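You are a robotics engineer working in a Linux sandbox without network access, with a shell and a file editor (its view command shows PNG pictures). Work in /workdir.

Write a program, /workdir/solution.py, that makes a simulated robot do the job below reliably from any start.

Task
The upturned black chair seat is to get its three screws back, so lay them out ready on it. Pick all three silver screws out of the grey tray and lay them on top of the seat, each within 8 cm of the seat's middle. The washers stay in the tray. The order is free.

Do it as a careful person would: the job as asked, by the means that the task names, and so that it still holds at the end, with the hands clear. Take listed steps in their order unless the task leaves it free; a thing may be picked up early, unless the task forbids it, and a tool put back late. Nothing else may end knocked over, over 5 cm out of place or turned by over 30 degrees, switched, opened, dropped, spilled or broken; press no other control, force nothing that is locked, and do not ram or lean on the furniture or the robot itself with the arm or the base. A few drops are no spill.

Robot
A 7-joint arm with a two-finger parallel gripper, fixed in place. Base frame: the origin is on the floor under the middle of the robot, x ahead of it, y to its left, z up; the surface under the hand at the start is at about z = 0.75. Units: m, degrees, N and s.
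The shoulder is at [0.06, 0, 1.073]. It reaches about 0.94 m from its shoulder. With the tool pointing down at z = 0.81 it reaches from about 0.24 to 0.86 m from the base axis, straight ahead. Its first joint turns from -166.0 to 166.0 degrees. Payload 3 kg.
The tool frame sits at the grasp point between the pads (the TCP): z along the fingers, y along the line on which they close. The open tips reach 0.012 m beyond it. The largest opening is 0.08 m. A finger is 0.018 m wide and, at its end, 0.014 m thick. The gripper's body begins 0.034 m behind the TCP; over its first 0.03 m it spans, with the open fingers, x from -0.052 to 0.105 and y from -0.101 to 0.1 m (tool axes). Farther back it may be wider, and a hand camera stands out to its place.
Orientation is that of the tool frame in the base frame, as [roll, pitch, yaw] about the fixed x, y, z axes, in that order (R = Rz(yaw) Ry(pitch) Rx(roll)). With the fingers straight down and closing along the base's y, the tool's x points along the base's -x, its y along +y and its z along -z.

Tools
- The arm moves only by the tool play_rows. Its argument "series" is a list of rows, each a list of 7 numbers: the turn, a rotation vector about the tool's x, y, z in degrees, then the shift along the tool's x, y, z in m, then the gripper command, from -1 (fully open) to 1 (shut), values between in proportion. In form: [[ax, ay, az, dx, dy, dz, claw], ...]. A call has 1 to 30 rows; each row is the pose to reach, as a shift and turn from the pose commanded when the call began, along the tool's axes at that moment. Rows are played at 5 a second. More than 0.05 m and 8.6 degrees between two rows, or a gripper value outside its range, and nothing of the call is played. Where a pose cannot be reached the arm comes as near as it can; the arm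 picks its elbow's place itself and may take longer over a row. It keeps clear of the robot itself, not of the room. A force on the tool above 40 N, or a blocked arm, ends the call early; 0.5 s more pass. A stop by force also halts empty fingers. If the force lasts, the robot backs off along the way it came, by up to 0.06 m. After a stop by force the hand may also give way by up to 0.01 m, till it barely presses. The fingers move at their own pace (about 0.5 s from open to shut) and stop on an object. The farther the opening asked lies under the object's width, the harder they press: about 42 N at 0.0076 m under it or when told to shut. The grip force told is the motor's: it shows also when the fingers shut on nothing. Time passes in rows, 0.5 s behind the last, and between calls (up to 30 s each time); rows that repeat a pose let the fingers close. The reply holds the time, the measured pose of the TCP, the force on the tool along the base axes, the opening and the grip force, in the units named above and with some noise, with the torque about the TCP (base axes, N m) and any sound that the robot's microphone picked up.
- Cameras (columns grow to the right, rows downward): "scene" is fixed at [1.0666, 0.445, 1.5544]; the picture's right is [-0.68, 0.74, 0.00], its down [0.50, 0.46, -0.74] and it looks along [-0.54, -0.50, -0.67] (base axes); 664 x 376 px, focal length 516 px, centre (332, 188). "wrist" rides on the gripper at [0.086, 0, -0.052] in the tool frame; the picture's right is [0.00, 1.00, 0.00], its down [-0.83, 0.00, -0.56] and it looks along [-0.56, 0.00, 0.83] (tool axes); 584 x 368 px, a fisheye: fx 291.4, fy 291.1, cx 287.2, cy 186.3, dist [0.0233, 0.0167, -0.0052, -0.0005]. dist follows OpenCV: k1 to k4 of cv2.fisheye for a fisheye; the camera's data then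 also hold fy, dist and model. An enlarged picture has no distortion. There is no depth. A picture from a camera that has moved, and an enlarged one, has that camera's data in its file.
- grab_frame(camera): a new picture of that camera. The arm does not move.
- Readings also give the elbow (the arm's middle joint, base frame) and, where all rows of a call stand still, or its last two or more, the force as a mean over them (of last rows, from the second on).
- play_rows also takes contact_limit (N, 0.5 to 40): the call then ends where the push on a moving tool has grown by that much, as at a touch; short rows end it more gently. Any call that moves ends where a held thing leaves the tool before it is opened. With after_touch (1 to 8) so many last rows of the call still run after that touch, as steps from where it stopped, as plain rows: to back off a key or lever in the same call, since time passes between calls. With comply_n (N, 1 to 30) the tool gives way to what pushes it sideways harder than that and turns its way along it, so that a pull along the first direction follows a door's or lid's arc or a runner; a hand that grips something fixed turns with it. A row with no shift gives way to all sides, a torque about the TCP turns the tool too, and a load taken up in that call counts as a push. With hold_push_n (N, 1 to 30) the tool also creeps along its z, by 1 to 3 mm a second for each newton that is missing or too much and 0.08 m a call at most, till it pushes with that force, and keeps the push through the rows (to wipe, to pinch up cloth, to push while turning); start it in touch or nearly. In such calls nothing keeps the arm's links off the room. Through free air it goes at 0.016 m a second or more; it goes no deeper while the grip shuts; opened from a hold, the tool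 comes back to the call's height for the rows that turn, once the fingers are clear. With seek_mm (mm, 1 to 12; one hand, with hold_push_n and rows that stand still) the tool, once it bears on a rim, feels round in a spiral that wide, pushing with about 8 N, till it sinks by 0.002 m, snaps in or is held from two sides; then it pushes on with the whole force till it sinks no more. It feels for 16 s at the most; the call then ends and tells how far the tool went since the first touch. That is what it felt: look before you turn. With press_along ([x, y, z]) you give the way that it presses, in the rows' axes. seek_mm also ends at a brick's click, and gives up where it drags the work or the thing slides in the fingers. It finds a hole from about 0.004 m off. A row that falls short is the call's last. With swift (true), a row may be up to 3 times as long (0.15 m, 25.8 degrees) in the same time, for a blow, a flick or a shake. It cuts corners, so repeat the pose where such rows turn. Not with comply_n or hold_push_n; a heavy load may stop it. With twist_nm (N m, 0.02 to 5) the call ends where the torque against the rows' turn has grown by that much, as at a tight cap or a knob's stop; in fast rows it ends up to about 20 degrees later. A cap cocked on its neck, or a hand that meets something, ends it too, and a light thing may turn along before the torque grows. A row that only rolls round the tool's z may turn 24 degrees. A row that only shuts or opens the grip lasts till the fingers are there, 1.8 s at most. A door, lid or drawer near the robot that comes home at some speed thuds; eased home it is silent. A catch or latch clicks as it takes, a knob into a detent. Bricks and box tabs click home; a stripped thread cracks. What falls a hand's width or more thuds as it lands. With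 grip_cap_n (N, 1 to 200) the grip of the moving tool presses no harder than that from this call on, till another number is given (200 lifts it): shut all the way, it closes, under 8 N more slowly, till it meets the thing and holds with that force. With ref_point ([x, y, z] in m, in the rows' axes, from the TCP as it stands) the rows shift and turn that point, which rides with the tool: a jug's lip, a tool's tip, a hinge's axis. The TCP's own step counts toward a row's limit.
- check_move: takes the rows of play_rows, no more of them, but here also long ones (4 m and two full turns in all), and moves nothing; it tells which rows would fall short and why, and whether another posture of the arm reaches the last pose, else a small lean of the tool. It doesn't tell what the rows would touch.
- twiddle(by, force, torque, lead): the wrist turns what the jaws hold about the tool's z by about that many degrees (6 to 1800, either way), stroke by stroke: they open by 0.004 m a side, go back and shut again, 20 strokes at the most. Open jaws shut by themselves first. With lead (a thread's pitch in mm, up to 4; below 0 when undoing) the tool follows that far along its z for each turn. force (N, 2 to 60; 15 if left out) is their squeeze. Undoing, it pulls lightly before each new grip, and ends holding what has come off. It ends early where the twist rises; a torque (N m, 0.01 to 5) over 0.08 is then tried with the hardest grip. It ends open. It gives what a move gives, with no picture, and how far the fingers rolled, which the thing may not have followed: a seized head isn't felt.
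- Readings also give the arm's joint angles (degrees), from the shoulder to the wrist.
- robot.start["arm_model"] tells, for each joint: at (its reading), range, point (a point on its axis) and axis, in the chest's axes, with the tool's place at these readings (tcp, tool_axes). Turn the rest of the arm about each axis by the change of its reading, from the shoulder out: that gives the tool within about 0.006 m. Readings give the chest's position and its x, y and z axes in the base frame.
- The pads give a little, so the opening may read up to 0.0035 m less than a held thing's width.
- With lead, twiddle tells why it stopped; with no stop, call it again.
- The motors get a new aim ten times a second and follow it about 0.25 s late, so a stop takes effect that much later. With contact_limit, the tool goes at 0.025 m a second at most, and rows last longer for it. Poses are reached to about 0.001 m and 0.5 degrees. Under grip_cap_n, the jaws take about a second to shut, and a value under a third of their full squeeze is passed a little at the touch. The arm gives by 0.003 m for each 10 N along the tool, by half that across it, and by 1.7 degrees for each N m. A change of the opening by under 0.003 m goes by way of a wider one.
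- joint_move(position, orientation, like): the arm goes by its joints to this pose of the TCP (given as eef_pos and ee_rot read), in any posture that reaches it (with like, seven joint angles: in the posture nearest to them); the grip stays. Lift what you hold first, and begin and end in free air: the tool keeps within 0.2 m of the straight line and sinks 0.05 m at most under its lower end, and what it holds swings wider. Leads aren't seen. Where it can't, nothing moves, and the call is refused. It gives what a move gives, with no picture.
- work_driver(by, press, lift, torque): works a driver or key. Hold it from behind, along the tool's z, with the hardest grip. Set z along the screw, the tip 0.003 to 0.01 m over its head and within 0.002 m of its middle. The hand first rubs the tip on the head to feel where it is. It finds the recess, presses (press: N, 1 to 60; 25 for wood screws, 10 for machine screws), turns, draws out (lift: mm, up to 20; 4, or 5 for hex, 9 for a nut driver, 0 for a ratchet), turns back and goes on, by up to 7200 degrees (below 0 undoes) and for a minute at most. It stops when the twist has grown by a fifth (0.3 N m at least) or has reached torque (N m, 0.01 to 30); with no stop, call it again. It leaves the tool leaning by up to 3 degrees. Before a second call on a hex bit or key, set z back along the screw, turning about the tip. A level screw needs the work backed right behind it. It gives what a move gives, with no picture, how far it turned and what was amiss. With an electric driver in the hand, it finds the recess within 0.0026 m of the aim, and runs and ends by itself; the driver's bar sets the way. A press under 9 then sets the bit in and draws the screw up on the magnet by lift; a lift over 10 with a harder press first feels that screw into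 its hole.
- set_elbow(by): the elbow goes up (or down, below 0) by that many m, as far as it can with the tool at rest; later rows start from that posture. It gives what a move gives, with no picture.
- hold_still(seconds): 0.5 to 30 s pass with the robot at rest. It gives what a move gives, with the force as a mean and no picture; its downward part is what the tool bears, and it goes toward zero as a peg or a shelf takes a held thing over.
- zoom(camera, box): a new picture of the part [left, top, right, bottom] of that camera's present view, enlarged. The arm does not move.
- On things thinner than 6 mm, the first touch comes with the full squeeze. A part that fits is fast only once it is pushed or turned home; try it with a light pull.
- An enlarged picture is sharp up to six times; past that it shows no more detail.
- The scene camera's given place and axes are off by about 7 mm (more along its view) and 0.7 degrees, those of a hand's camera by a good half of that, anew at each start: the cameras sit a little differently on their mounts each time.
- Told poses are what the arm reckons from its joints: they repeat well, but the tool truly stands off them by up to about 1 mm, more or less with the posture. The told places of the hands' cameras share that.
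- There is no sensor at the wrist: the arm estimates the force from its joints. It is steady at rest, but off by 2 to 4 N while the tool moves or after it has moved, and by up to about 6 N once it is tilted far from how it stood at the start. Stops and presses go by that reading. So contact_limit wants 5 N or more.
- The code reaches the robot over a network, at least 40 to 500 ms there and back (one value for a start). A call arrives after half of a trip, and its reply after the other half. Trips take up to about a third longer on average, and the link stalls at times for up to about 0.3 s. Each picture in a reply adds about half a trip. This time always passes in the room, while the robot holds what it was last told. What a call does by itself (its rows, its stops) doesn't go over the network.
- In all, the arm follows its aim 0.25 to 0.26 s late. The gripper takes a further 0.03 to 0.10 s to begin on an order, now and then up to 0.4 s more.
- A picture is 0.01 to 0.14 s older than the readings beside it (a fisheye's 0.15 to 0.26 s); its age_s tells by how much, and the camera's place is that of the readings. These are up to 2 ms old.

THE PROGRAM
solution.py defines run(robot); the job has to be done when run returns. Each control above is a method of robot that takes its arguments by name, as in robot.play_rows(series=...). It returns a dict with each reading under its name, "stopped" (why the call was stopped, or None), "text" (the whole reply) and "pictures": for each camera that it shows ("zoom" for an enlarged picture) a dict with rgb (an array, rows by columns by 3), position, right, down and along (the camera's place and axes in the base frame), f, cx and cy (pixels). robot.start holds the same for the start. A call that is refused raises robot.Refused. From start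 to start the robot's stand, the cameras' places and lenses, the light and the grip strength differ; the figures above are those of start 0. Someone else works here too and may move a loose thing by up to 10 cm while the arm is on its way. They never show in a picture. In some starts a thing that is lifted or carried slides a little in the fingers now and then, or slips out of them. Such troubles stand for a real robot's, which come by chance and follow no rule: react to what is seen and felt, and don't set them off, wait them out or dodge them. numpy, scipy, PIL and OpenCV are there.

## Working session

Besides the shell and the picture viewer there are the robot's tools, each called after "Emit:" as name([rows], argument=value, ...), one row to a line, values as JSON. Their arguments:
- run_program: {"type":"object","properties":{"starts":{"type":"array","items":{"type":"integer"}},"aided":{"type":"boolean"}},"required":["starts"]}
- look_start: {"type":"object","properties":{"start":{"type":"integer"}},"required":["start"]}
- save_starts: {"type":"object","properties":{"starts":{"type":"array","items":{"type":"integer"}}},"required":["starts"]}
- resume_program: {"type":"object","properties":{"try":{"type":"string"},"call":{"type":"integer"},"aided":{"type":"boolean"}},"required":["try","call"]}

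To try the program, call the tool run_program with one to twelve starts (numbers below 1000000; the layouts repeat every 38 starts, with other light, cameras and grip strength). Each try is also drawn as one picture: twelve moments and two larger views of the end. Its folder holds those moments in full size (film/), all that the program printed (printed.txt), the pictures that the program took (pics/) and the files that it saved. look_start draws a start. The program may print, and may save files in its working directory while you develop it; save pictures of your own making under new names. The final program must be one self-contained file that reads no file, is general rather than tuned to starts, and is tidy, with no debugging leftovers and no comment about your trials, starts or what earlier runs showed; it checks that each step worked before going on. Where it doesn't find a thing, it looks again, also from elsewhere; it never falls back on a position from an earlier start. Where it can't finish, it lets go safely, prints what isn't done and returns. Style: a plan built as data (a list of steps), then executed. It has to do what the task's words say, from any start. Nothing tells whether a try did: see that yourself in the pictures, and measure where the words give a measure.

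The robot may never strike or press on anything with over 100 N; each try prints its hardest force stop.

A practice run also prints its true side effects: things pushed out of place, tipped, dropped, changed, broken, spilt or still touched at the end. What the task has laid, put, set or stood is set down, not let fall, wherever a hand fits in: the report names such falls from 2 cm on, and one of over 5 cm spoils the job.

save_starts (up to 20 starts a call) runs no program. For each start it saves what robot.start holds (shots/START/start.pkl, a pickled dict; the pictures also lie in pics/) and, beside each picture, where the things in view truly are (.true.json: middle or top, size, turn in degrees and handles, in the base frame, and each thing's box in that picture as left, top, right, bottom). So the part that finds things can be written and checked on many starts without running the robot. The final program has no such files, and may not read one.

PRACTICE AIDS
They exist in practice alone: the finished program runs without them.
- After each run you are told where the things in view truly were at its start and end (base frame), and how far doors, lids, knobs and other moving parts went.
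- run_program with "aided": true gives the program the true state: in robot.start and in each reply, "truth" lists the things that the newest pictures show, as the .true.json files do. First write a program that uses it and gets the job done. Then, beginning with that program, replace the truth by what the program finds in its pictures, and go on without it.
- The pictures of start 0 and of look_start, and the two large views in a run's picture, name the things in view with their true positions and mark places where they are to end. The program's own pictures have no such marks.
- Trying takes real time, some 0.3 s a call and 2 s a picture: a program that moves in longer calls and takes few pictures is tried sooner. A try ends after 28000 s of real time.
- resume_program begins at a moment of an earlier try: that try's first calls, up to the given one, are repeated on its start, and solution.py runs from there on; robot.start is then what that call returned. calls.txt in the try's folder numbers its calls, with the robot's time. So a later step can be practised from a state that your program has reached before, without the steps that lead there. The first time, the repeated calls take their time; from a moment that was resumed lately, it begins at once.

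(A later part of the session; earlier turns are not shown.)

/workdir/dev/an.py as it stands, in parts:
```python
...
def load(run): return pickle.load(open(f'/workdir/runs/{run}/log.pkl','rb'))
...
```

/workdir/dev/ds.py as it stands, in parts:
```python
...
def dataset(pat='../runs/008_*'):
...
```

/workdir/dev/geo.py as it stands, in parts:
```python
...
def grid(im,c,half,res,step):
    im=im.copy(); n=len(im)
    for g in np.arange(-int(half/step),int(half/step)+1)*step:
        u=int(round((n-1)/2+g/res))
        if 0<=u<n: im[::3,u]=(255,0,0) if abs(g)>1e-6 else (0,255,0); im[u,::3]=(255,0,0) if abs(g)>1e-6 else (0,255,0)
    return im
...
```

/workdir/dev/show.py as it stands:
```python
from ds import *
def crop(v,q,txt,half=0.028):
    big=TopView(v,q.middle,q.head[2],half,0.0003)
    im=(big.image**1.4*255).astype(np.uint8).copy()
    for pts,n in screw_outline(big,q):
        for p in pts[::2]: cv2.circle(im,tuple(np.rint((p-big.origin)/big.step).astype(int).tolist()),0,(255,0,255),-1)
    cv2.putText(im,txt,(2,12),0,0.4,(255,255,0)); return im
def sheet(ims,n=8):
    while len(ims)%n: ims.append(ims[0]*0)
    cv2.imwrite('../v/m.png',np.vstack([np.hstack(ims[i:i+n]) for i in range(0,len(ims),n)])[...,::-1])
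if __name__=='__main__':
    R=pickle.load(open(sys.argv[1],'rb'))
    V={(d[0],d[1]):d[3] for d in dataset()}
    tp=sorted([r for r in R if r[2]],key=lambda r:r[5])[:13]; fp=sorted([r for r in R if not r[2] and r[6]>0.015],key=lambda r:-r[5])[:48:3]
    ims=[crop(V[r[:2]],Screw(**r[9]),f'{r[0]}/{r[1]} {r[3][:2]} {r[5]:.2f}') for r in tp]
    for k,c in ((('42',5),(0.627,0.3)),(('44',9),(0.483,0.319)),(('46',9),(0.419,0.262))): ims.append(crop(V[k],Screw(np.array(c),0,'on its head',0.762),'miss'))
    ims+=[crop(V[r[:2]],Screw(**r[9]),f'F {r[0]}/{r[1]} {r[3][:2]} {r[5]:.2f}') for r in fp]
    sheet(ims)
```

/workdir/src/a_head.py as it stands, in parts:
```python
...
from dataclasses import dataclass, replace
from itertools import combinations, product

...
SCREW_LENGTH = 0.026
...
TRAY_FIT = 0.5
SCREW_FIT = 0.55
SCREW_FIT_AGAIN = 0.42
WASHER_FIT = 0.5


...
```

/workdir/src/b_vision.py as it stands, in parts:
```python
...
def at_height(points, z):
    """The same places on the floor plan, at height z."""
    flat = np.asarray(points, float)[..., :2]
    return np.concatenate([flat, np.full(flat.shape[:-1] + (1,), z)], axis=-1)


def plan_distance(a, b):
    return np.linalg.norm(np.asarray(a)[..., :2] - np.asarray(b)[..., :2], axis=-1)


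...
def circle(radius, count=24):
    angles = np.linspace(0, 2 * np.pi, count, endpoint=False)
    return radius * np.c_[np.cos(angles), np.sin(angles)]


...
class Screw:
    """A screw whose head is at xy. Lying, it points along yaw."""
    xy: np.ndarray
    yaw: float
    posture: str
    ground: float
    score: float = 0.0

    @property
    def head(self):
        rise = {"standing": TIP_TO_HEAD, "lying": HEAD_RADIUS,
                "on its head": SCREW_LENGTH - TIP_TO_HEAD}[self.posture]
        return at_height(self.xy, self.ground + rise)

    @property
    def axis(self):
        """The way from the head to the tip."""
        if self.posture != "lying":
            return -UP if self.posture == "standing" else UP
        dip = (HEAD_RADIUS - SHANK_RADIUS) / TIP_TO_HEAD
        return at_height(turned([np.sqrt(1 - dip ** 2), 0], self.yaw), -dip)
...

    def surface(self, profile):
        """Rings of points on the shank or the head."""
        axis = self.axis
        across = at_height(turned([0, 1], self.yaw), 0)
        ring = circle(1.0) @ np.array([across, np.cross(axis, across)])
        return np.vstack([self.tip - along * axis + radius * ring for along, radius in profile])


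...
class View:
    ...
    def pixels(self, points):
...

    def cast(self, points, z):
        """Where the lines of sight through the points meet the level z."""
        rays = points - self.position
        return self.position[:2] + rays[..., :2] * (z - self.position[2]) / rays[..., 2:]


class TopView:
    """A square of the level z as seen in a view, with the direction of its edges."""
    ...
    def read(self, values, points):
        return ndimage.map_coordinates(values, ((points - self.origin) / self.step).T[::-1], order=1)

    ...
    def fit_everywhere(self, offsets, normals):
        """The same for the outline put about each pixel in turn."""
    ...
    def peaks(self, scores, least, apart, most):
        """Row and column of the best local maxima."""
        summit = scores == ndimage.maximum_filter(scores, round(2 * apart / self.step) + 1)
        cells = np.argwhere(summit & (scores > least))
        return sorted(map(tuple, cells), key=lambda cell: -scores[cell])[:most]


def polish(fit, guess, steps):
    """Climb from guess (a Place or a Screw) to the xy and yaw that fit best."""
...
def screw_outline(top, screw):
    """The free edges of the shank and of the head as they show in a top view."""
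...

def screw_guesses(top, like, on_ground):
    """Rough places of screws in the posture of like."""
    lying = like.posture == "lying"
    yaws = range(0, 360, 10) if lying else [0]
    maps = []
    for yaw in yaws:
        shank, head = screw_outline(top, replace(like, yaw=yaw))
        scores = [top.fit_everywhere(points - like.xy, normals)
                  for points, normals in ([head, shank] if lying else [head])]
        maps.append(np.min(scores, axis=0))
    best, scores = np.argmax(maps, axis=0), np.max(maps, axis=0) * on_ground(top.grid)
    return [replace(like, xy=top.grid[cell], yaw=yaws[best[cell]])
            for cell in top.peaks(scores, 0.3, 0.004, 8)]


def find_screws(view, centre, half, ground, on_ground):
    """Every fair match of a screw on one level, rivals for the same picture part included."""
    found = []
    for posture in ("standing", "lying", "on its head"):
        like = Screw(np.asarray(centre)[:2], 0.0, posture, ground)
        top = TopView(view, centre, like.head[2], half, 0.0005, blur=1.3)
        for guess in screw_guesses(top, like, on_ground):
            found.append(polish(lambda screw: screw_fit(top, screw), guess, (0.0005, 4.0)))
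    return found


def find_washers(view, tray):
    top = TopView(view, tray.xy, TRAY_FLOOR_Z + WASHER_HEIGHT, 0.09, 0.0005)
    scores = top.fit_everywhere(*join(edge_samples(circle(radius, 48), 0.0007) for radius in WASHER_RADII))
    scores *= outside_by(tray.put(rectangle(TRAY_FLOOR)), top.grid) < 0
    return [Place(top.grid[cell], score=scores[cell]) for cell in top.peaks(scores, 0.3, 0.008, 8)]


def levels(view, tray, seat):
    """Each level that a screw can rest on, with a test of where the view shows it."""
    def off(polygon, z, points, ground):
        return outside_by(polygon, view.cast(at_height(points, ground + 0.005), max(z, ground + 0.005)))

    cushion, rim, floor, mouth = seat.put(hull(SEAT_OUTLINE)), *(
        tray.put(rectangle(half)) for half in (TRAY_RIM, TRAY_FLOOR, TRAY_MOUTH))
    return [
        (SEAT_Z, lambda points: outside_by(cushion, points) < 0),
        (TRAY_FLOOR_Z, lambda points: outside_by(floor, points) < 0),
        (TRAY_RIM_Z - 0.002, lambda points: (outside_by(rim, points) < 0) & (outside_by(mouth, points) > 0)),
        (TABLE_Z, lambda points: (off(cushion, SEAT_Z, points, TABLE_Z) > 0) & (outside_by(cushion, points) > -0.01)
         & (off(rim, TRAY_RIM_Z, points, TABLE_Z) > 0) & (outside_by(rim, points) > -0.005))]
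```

View /workdir/v/m.png

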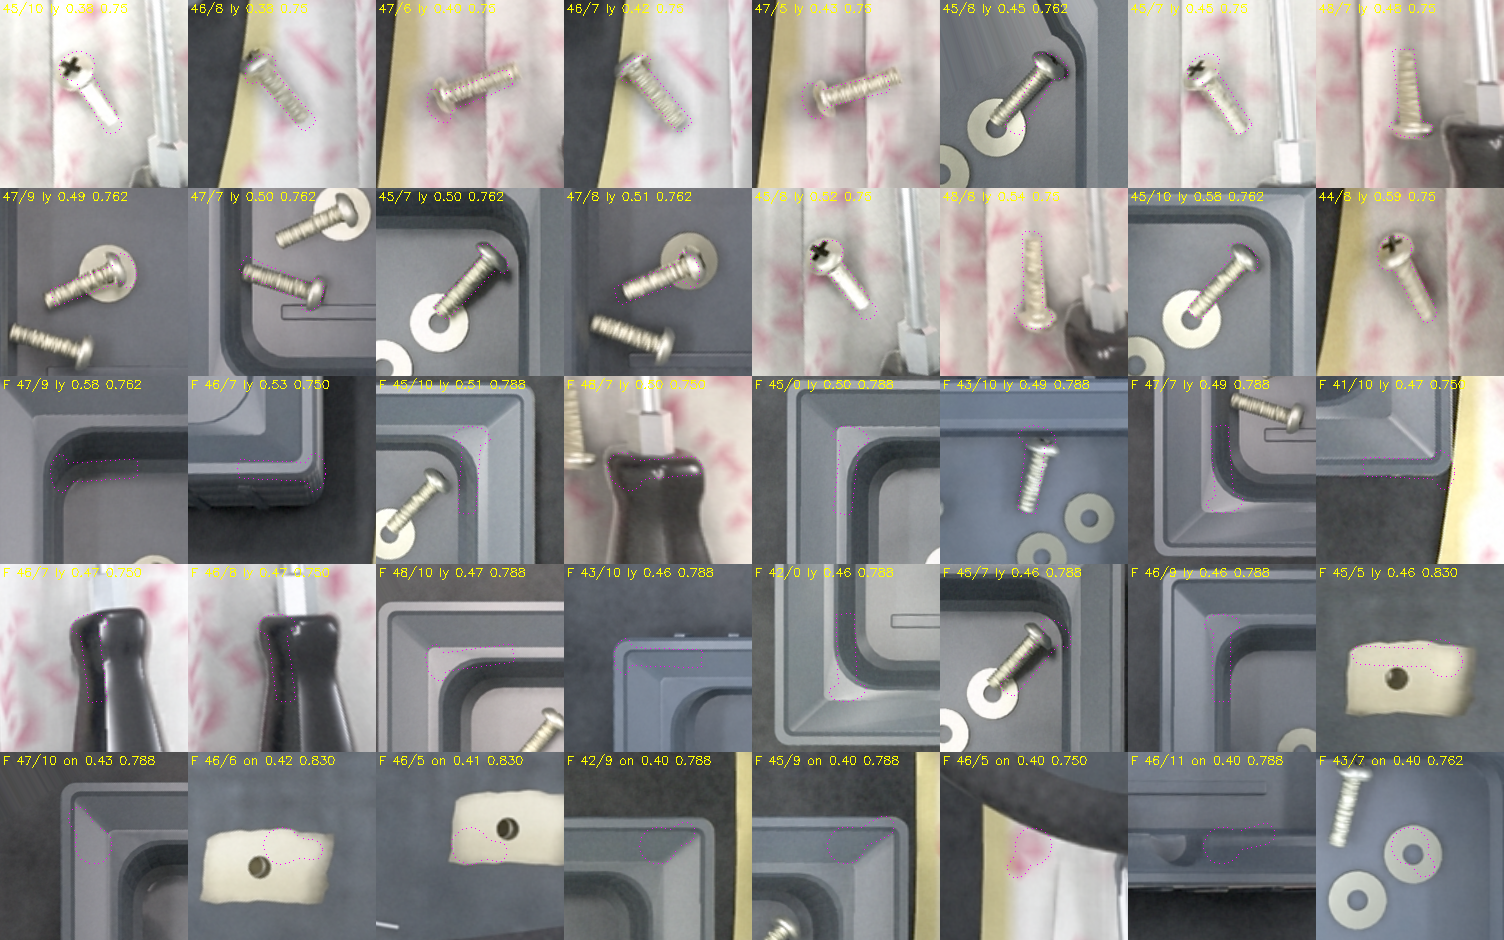

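```bash
cd /workdir/dev && cat > thr.py <<'E'
from show import *
R=pickle.load(open('R.pkl','rb'))
V={(d[0],d[1]):d[3] for d in dataset()}
np.set_printoptions(precision=3,suppress=True,linewidth=150)
def thread(v,q):
    line=q.tip-np.linspace(0.003,0.018,60)[:,None]*q.axis
    side=np.cross(q.axis,q.middle-v.position); side/=np.linalg.norm(side)
    P=line+np.linspace(-0.0012,0.0012,5)[:,None,None]*side
    im=cv2.remap(np.sqrt(np.float32(v.rgb)/255),np.float32(v.pixels(P)-0.5),None,cv2.INTER_LINEAR)
    g=im.mean((0,2)); r=g-ndimage.gaussian_filter1d(g,3,mode='nearest')
    m=im.mean((0,1))
    sides=[cv2.remap(np.sqrt(np.float32(v.rgb)/255),np.float32(v.pixels(P+s*0.005*side)-0.5),None,cv2.INTER_LINEAR).mean((0,1)) for s in (-1,1)]
    return np.median(abs(r))/g.mean(), min((m[1]-m[2])-(s[1]-s[2]) for s in sides), min(np.linalg.norm(m-s) for s in sides)
for ok in (True,False):
    S=[r for r in R if r[3]=='lying' and r[2]==ok and (ok or r[6]>0.02) and (ok or r[5]>0.33)]
    F=np.array([(r[5],)+thread(V[r[:2]],Screw(**r[9])) for r in S]); print(ok,len(S)); print(np.percentile(F,[0,2,5,10,50,90,95,98,100],axis=0))
    o=np.argsort(F[:,1]); o=o[:10] if ok else o[::-1][:14]
    for k in o: print(S[k][:2],S[k][4],F[k])
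    if not ok: sheet([crop(V[S[k][:2]],Screw(**S[k][9]),f'{F[k,0]:.2f} {F[k,1]:.4f} {F[k,2]:.3f}') for k in np.argsort(-F[:,1])[:16]])
E
python thr.py
```

```text
True 55
[[ 0.376  0.001 -0.018  0.028]
 [ 0.385  0.002 -0.01   0.035]
 [ 0.411  0.008  0.019  0.078]
 [ 0.451  0.011  0.038  0.104]
 [ 0.723  0.019  0.066  0.445]
 [ 0.869  0.029  0.08   0.629]
 [ 0.893  0.031  0.084  0.652]
 [ 0.9    0.032  0.085  0.701]
 [ 0.915  0.035  0.086  0.772]]
('45', 10) 0.75 [ 0.376  0.001 -0.011  0.194]
('45', 8) 0.75 [0.519 0.002 0.002 0.4  ]
('44', 8) 0.75 [0.593 0.005 0.032 0.124]
('45', 7) 0.75 [0.452 0.009 0.027 0.028]
('41', 6) 0.83 [0.847 0.01  0.065 0.511]
('46', 7) 0.75 [0.416 0.011 0.043 0.092]
('47', 8) 0.762 [0.506 0.011 0.056 0.613]
('48', 5) 0.83 [0.714 0.011 0.075 0.65 ]
('45', 8) 0.762 [ 0.45   0.012 -0.018  0.124]
('43', 10) 0.762 [0.861 0.012 0.074 0.633]
False 358
[[ 0.331  0.    -0.144  0.001]
 [ 0.335  0.001 -0.049  0.003]
 [ 0.339  0.001 -0.032  0.006]
 [ 0.344  0.001 -0.016  0.01 ]
 [ 0.388  0.002 -0.004  0.054]
 [ 0.45   0.006  0.005  0.252]
 [ 0.468  0.007  0.008  0.29 ]
 [ 0.496  0.01   0.016  0.335]
 [ 0.583  0.028  0.085  0.46 ]]
('43', 10) 0.788 [0.491 0.028 0.071 0.291]
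('43', 7) 0.788 [0.439 0.022 0.07  0.401]
('45', 7) 0.788 [ 0.461  0.015 -0.037  0.46 ]
('48', 7) 0.75 [ 0.405  0.014 -0.01   0.034]
('46', 11) 0.75 [ 0.38   0.012 -0.002  0.222]
('47', 5) 0.75 [0.429 0.011 0.004 0.057]
('44', 7) 0.75 [0.343 0.01  0.009 0.169]
('42', 6) 0.75 [ 0.416  0.01  -0.017  0.045]
('46', 11) 0.75 [ 0.402  0.01  -0.008  0.247]
('48', 7) 0.75 [ 0.497  0.01  -0.005  0.119]
('46', 12) 0.788 [ 0.399  0.009 -0.002  0.02 ]
('45', 9) 0.788 [0.365 0.008 0.    0.043]
('44', 7) 0.75 [ 0.386  0.008 -0.016  0.12 ]
('45', 8) 0.75 [ 0.409  0.008 -0.001  0.033]
```

View /workdir/v/m.png

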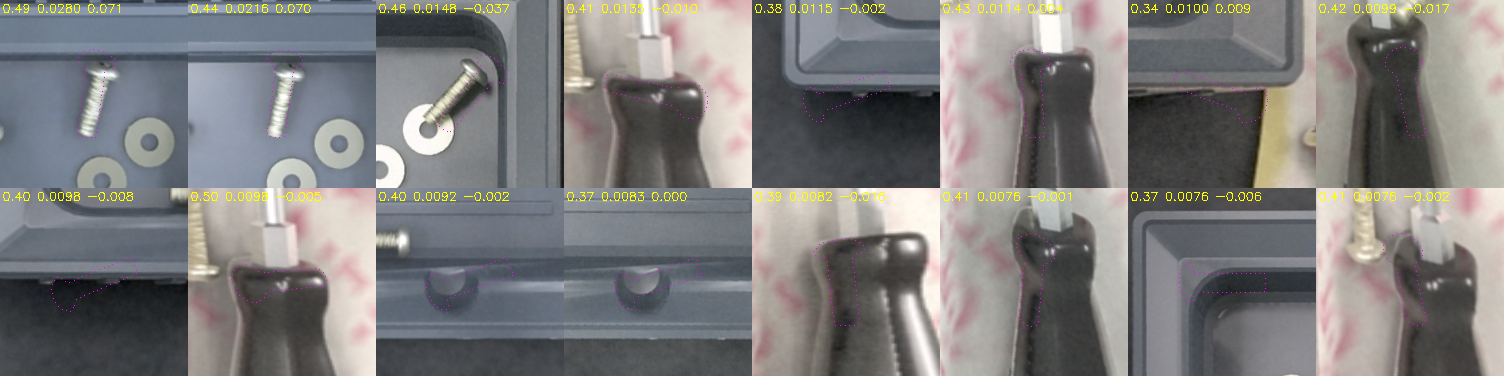

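```bash
cd /workdir && cat dev/t1.py dev/t2.py && python - <<'E'
s=open('src/b_vision.py').read()
a=s.index("def screw_guesses"); b=s.index("def find_washers")
s=s[:a]+'''def screw_guesses(top, like, on_ground):
    """Rough places of screws in the posture of like."""
    lying = like.posture == "lying"
    yaws = range(0, 360, 10) if lying else [0]
    maps = []
    for yaw in yaws:
        shank, head = screw_outline(top, replace(like, yaw=yaw))
        scores = [top.fit_everywhere(points - like.xy, normals)
                  for points, normals in ([head, shank] if lying else [head])]
        maps.append(np.min(scores, axis=0))
    best, scores = np.argmax(maps, axis=0), np.max(maps, axis=0) * on_ground(top.grid)
    return [replace(like, xy=top.grid[cell], yaw=yaws[best[cell]])
            for cell in top.peaks(scores, 0.25, 0.004, 10)]


def cross_contrast(view, screw):
    """How strongly the top of an upright head shows the four arms of its recess."""
    rings = np.array([circle(radius, 32) for radius in (0.0018, 0.0024, 0.003)])
    shades = view.shades(at_height(screw.xy + rings, screw.ground + SCREW_LENGTH - 0.0005)).mean(axis=0)
    return abs(np.fft.rfft(shades)[4]) / shades.sum()


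def thread_contrast(view, screw):
    """How strongly the brightness ripples along the shank."""
    side = np.cross(screw.axis, screw.middle - view.position)
    lanes = np.linspace(-0.0012, 0.0012, 5)[:, None, None] * side / np.linalg.norm(side)
    shades = view.shades(screw.tip - np.linspace(0.003, 0.018, 60)[:, None] * screw.axis + lanes).mean(axis=0)
    return np.median(abs(shades - ndimage.gaussian_filter1d(shades, 3, mode="nearest")))


def is_convincing(top, screw):
    """A round outline could be a washer and a long one an edge, so the recess or the thread decides."""
    if screw.score < SCREW_FIT:
        return False
    if screw.posture == "standing":
        return cross_contrast(top.view, screw) > CROSS_CONTRAST
    threaded = thread_contrast(top.view, screw) > THREAD_CONTRAST
    if screw.posture == "lying":
        return threaded or screw.score > CLEAR_SCREW_FIT
    return threaded and len(screw_outline(top, screw)[0][0]) > 20


def same_picture_part(view, a, b):
    spines = [view.cast(screw.spine, a.ground) for screw in (a, b)]
    close = plan_distance(spines[0][:, None], spines[1]) < 0.005
    return max(close.any(axis=0).mean(), close.any(axis=1).mean()) > 0.5


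def find_screws(view, centre, half, levels):
    """The screws in a square about centre, on any of the levels and in any posture."""
    square = centre + np.array(list(product(np.linspace(-half, half, 19), repeat=2)))
    matches = []
    for (ground, on_ground), posture in product(levels, ("standing", "lying", "on its head")):
        if not on_ground(square).any():
            continue
        like = Screw(centre, 0.0, posture, ground)
        top = TopView(view, centre, like.head[2], half, 0.0005, blur=1.3)
        fitted = [polish(partial(screw_fit, top), guess, (0.0005, 4.0))
                  for guess in screw_guesses(top, like, on_ground)]
        matches += [screw for screw in fitted if is_convincing(top, screw)]
    screws = []
    for match in sorted(matches, key=lambda screw: -screw.score):
        if not any(same_picture_part(view, screw, match) for screw in screws):
            screws.append(match)
    return screws


def still_there(view, screw):
    top = TopView(view, screw.xy, screw.head[2], 0.04, 0.0005, blur=1.3)
    again = polish(partial(screw_fit, top), screw, (0.0007, 4.0))
    return again.score > SCREW_FIT and plan_distance(again.middle, screw.middle) < 0.003


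'''+s[b:]
s=s.replace('''    def surface(self, profile):''','''    @property
    def spine(self):
        return np.linspace(self.head, self.tip, 7)

    def surface(self, profile):''')
s=s.replace('''    def cast(self, points, z):''','''    def shades(self, points):
        """The brightness at rows of points."""
        pixels = np.float32(self.pixels(points) - 0.5)
        return np.sqrt(cv2.remap(self.rgb, pixels, None, cv2.INTER_LINEAR).mean(axis=-1) / 255 + 1e-4)

    def cast(self, points, z):''')
s=s.replace("def levels(view, tray, seat):","def resting_levels(view, tray, seat):")
s=s.replace("top.peaks(scores, 0.3, 0.008, 8)]","top.peaks(scores, WASHER_FIT, 0.008, 8)]")
open('src/b_vision.py','w').write(s)
s=open('src/a_head.py').read()
s=s.replace("from itertools","from functools import partial\nfrom itertools")
s=s.replace("""SCREW_FIT = 0.55
SCREW_FIT_AGAIN = 0.42
WASHER_FIT = 0.5
""","""WASHER_FIT = 0.65
SCREW_FIT = 0.38
CLEAR_SCREW_FIT = 0.65
CROSS_CONTRAST = 0.06
THREAD_CONTRAST = 0.0065
""")
open('src/a_head.py','w').write(s)
E
cat src/a_head.py src/b_vision.py > dev/vis.py
cd dev && cat > ev.py <<'E'
from show import *
import time
ims=[];n=0;t0=time.time();k=0;W=[]
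for run,i,tag,v,p,T,seat,tray in dataset():
    if tag=='hover':
        q=Screw(p,0.,'standing',0.762); top=TopView(v,p,q.head[2],0.04,0.0005,1.3); a=polish(partial(screw_fit,top),q,(0.0007,4.)); print('hover',round(a.score,2),np.round((a.xy-p)*1000,1),end='; ')
    if tag!='look': continue
    f=find_screws(v,p,0.09,resting_levels(v,tray,seat)); k+=1
    if plan_distance(p,tray.xy)<0.04:
        vis.WASHER_FIT=0.3; W.append([round(float(w.score),2) for w in find_washers(v,tray)])
    hit={}
    for q in f:
        e=[np.linalg.norm(q.middle-t['centre']) for t in T]; j=int(np.argmin(e))
        ok=e[j]<0.005 and (q.posture=='lying')==(45<T[j]['tilt']<135) and j not in hit and (q.posture!='on its head')
        if ok: hit[j]=1;n+=1
        else: ims.append(crop(v,q,f'F {run}/{i} {q.posture[:2]} {q.score:.2f} {q.ground:.3f}'))
    for j,t in enumerate(T):
        if j not in hit and abs(np.array(t['centre'][:2])-p).max()<0.06: print('\nmiss',run,i,t['centre'],t['tilt'])
print(n,len(ims),(time.time()-t0)/k); print(W)
if ims: sheet(ims[:24])
E
python ev.py
```

```text
import pickle,time
from vis import *
from truthtab import truth
out={}
for s in range(38):
    d=pickle.load(open(f'../shots/{s}/start.pkl','rb')); c,t=truth(s)
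    for k in ('scene','wrist'):
        v=View.of(d['pictures'][k])
        a=find_seat(v,(0.6,0),0.5)
        out.setdefault(k,[]).append(f'{np.linalg.norm(a.xy-c[:2])*1000:.0f}/{a.score*100:.0f}')
for k in out: print(k,' '.join(out[k]))
from geo import prep,load,pic_of
from vis import *
import time
for s in (1,4,7):
    L,sc,F,x=prep(s)
    for l in L:
        if l[0] not in ('lookz','nearz','afterz','after','survey','scene'): continue
        T=l[1]['truth']; c=sc.mean(0)
        if l[0]=='scene': v=View.of(pic_of(l[1]))
        else: v=View.of(F(l))
        t0=time.time()
        if l[0] in('survey','scene','after'):
            a=find_seat(v,(0.8,0),0.15); print(s,l[0],np.round(a.xy-c[:2]-[0.333,-0.3197],3),round(a.yaw),round(a.score,2)); continue
        g=0.83 if l[0]=='afterz' else 0.762
        cen=l[2] if l[0]!='lookz' else c
        f=find_screws(v,cen,0.07 if l[0]!='nearz' else 0.05,g,lambda p:np.ones(p.shape[:-1]))
        tr=np.array([t['centre'] for t in T if t['name']=='screw'])
        print(s,l[0],f'{time.time()-t0:.1f}s',[f"{q.posture[:2]} {q.score:.2f} {np.linalg.norm(tr-q.middle,axis=1).min()*1000:.1f}" for q in sorted(f,key=lambda q:-q.score)[:6]])
hover 0.84 [-0.3 -0.4]; hover 0.7 [-0.2  0. ]; hover 0.54 [ 0.6 -0. ]; hover 0.83 [-0.   0.1]; hover 0.66 [-0.1  0.7]; hover 0.54 [0.2 0.1]; 
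miss 42 5 [0.627, 0.3, 0.762] 132

miss 42 6 [0.627, 0.3, 0.762] 132
hover 0.82 [-0.2 -0.2]; hover 0.59 [0.1 0.3]; hover 0.54 [0.6 0.8]; hover 0.82 [-0.1 -0.9]; hover 0.63 [-0.4 -0.5]; hover 0.56 [-0.8 -0.6]; 
miss 44 8 [0.625, 0.432, 0.754] 83

miss 44 9 [0.484, 0.319, 0.767] 84

miss 44 10 [0.484, 0.319, 0.767] 84
hover 0.83 [1.8 0.2]; hover 0.69 [1.3 0.4]; hover 0.59 [2.  0.2]; 
miss 45 8 [0.646, 0.334, 0.757] 68
hover 0.82 [ 0.2 -0.2]; hover 0.67 [-0.1  0.4]; hover 0.59 [ 0.7 -0. ]; 
miss 46 9 [0.419, 0.262, 0.766] 83

miss 46 10 [0.419, 0.262, 0.766] 83

miss 46 12 [0.419, 0.262, 0.766] 83
hover 0.83 [-0.3 -0.4]; hover 0.65 [-0.8  0.4]; hover 0.54 [-0.  -0.2]; hover 0.83 [1.6 0.4]; hover 0.66 [0.5 0.7]; hover 0.5 [0.8 0.9]; 79 4 4.096976436417679
[[0.97, 0.97, 0.78, 0.38, 0.36], [0.98, 0.98, 0.97], [0.97, 0.97, 0.77, 0.39, 0.33], [0.96, 0.96, 0.91], [0.97, 0.96, 0.78, 0.41, 0.32], [0.97, 0.95, 0.93, 0.3], [0.98, 0.97, 0.97, 0.31], [0.97, 0.96, 0.77, 0.33], [0.97, 0.97, 0.95], [0.98, 0.97, 0.79, 0.39, 0.35], [0.98, 0.94, 0.86], [0.98, 0.97, 0.79, 0.38, 0.36], [0.98, 0.97, 0.96], [0.98, 0.98, 0.98], [0.97, 0.97, 0.8, 0.37], [0.97, 0.96, 0.76, 0.31], [0.99, 0.98, 0.78, 0.4, 0.35], [0.97, 0.97, 0.97], [0.98, 0.98, 0.97]]
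```

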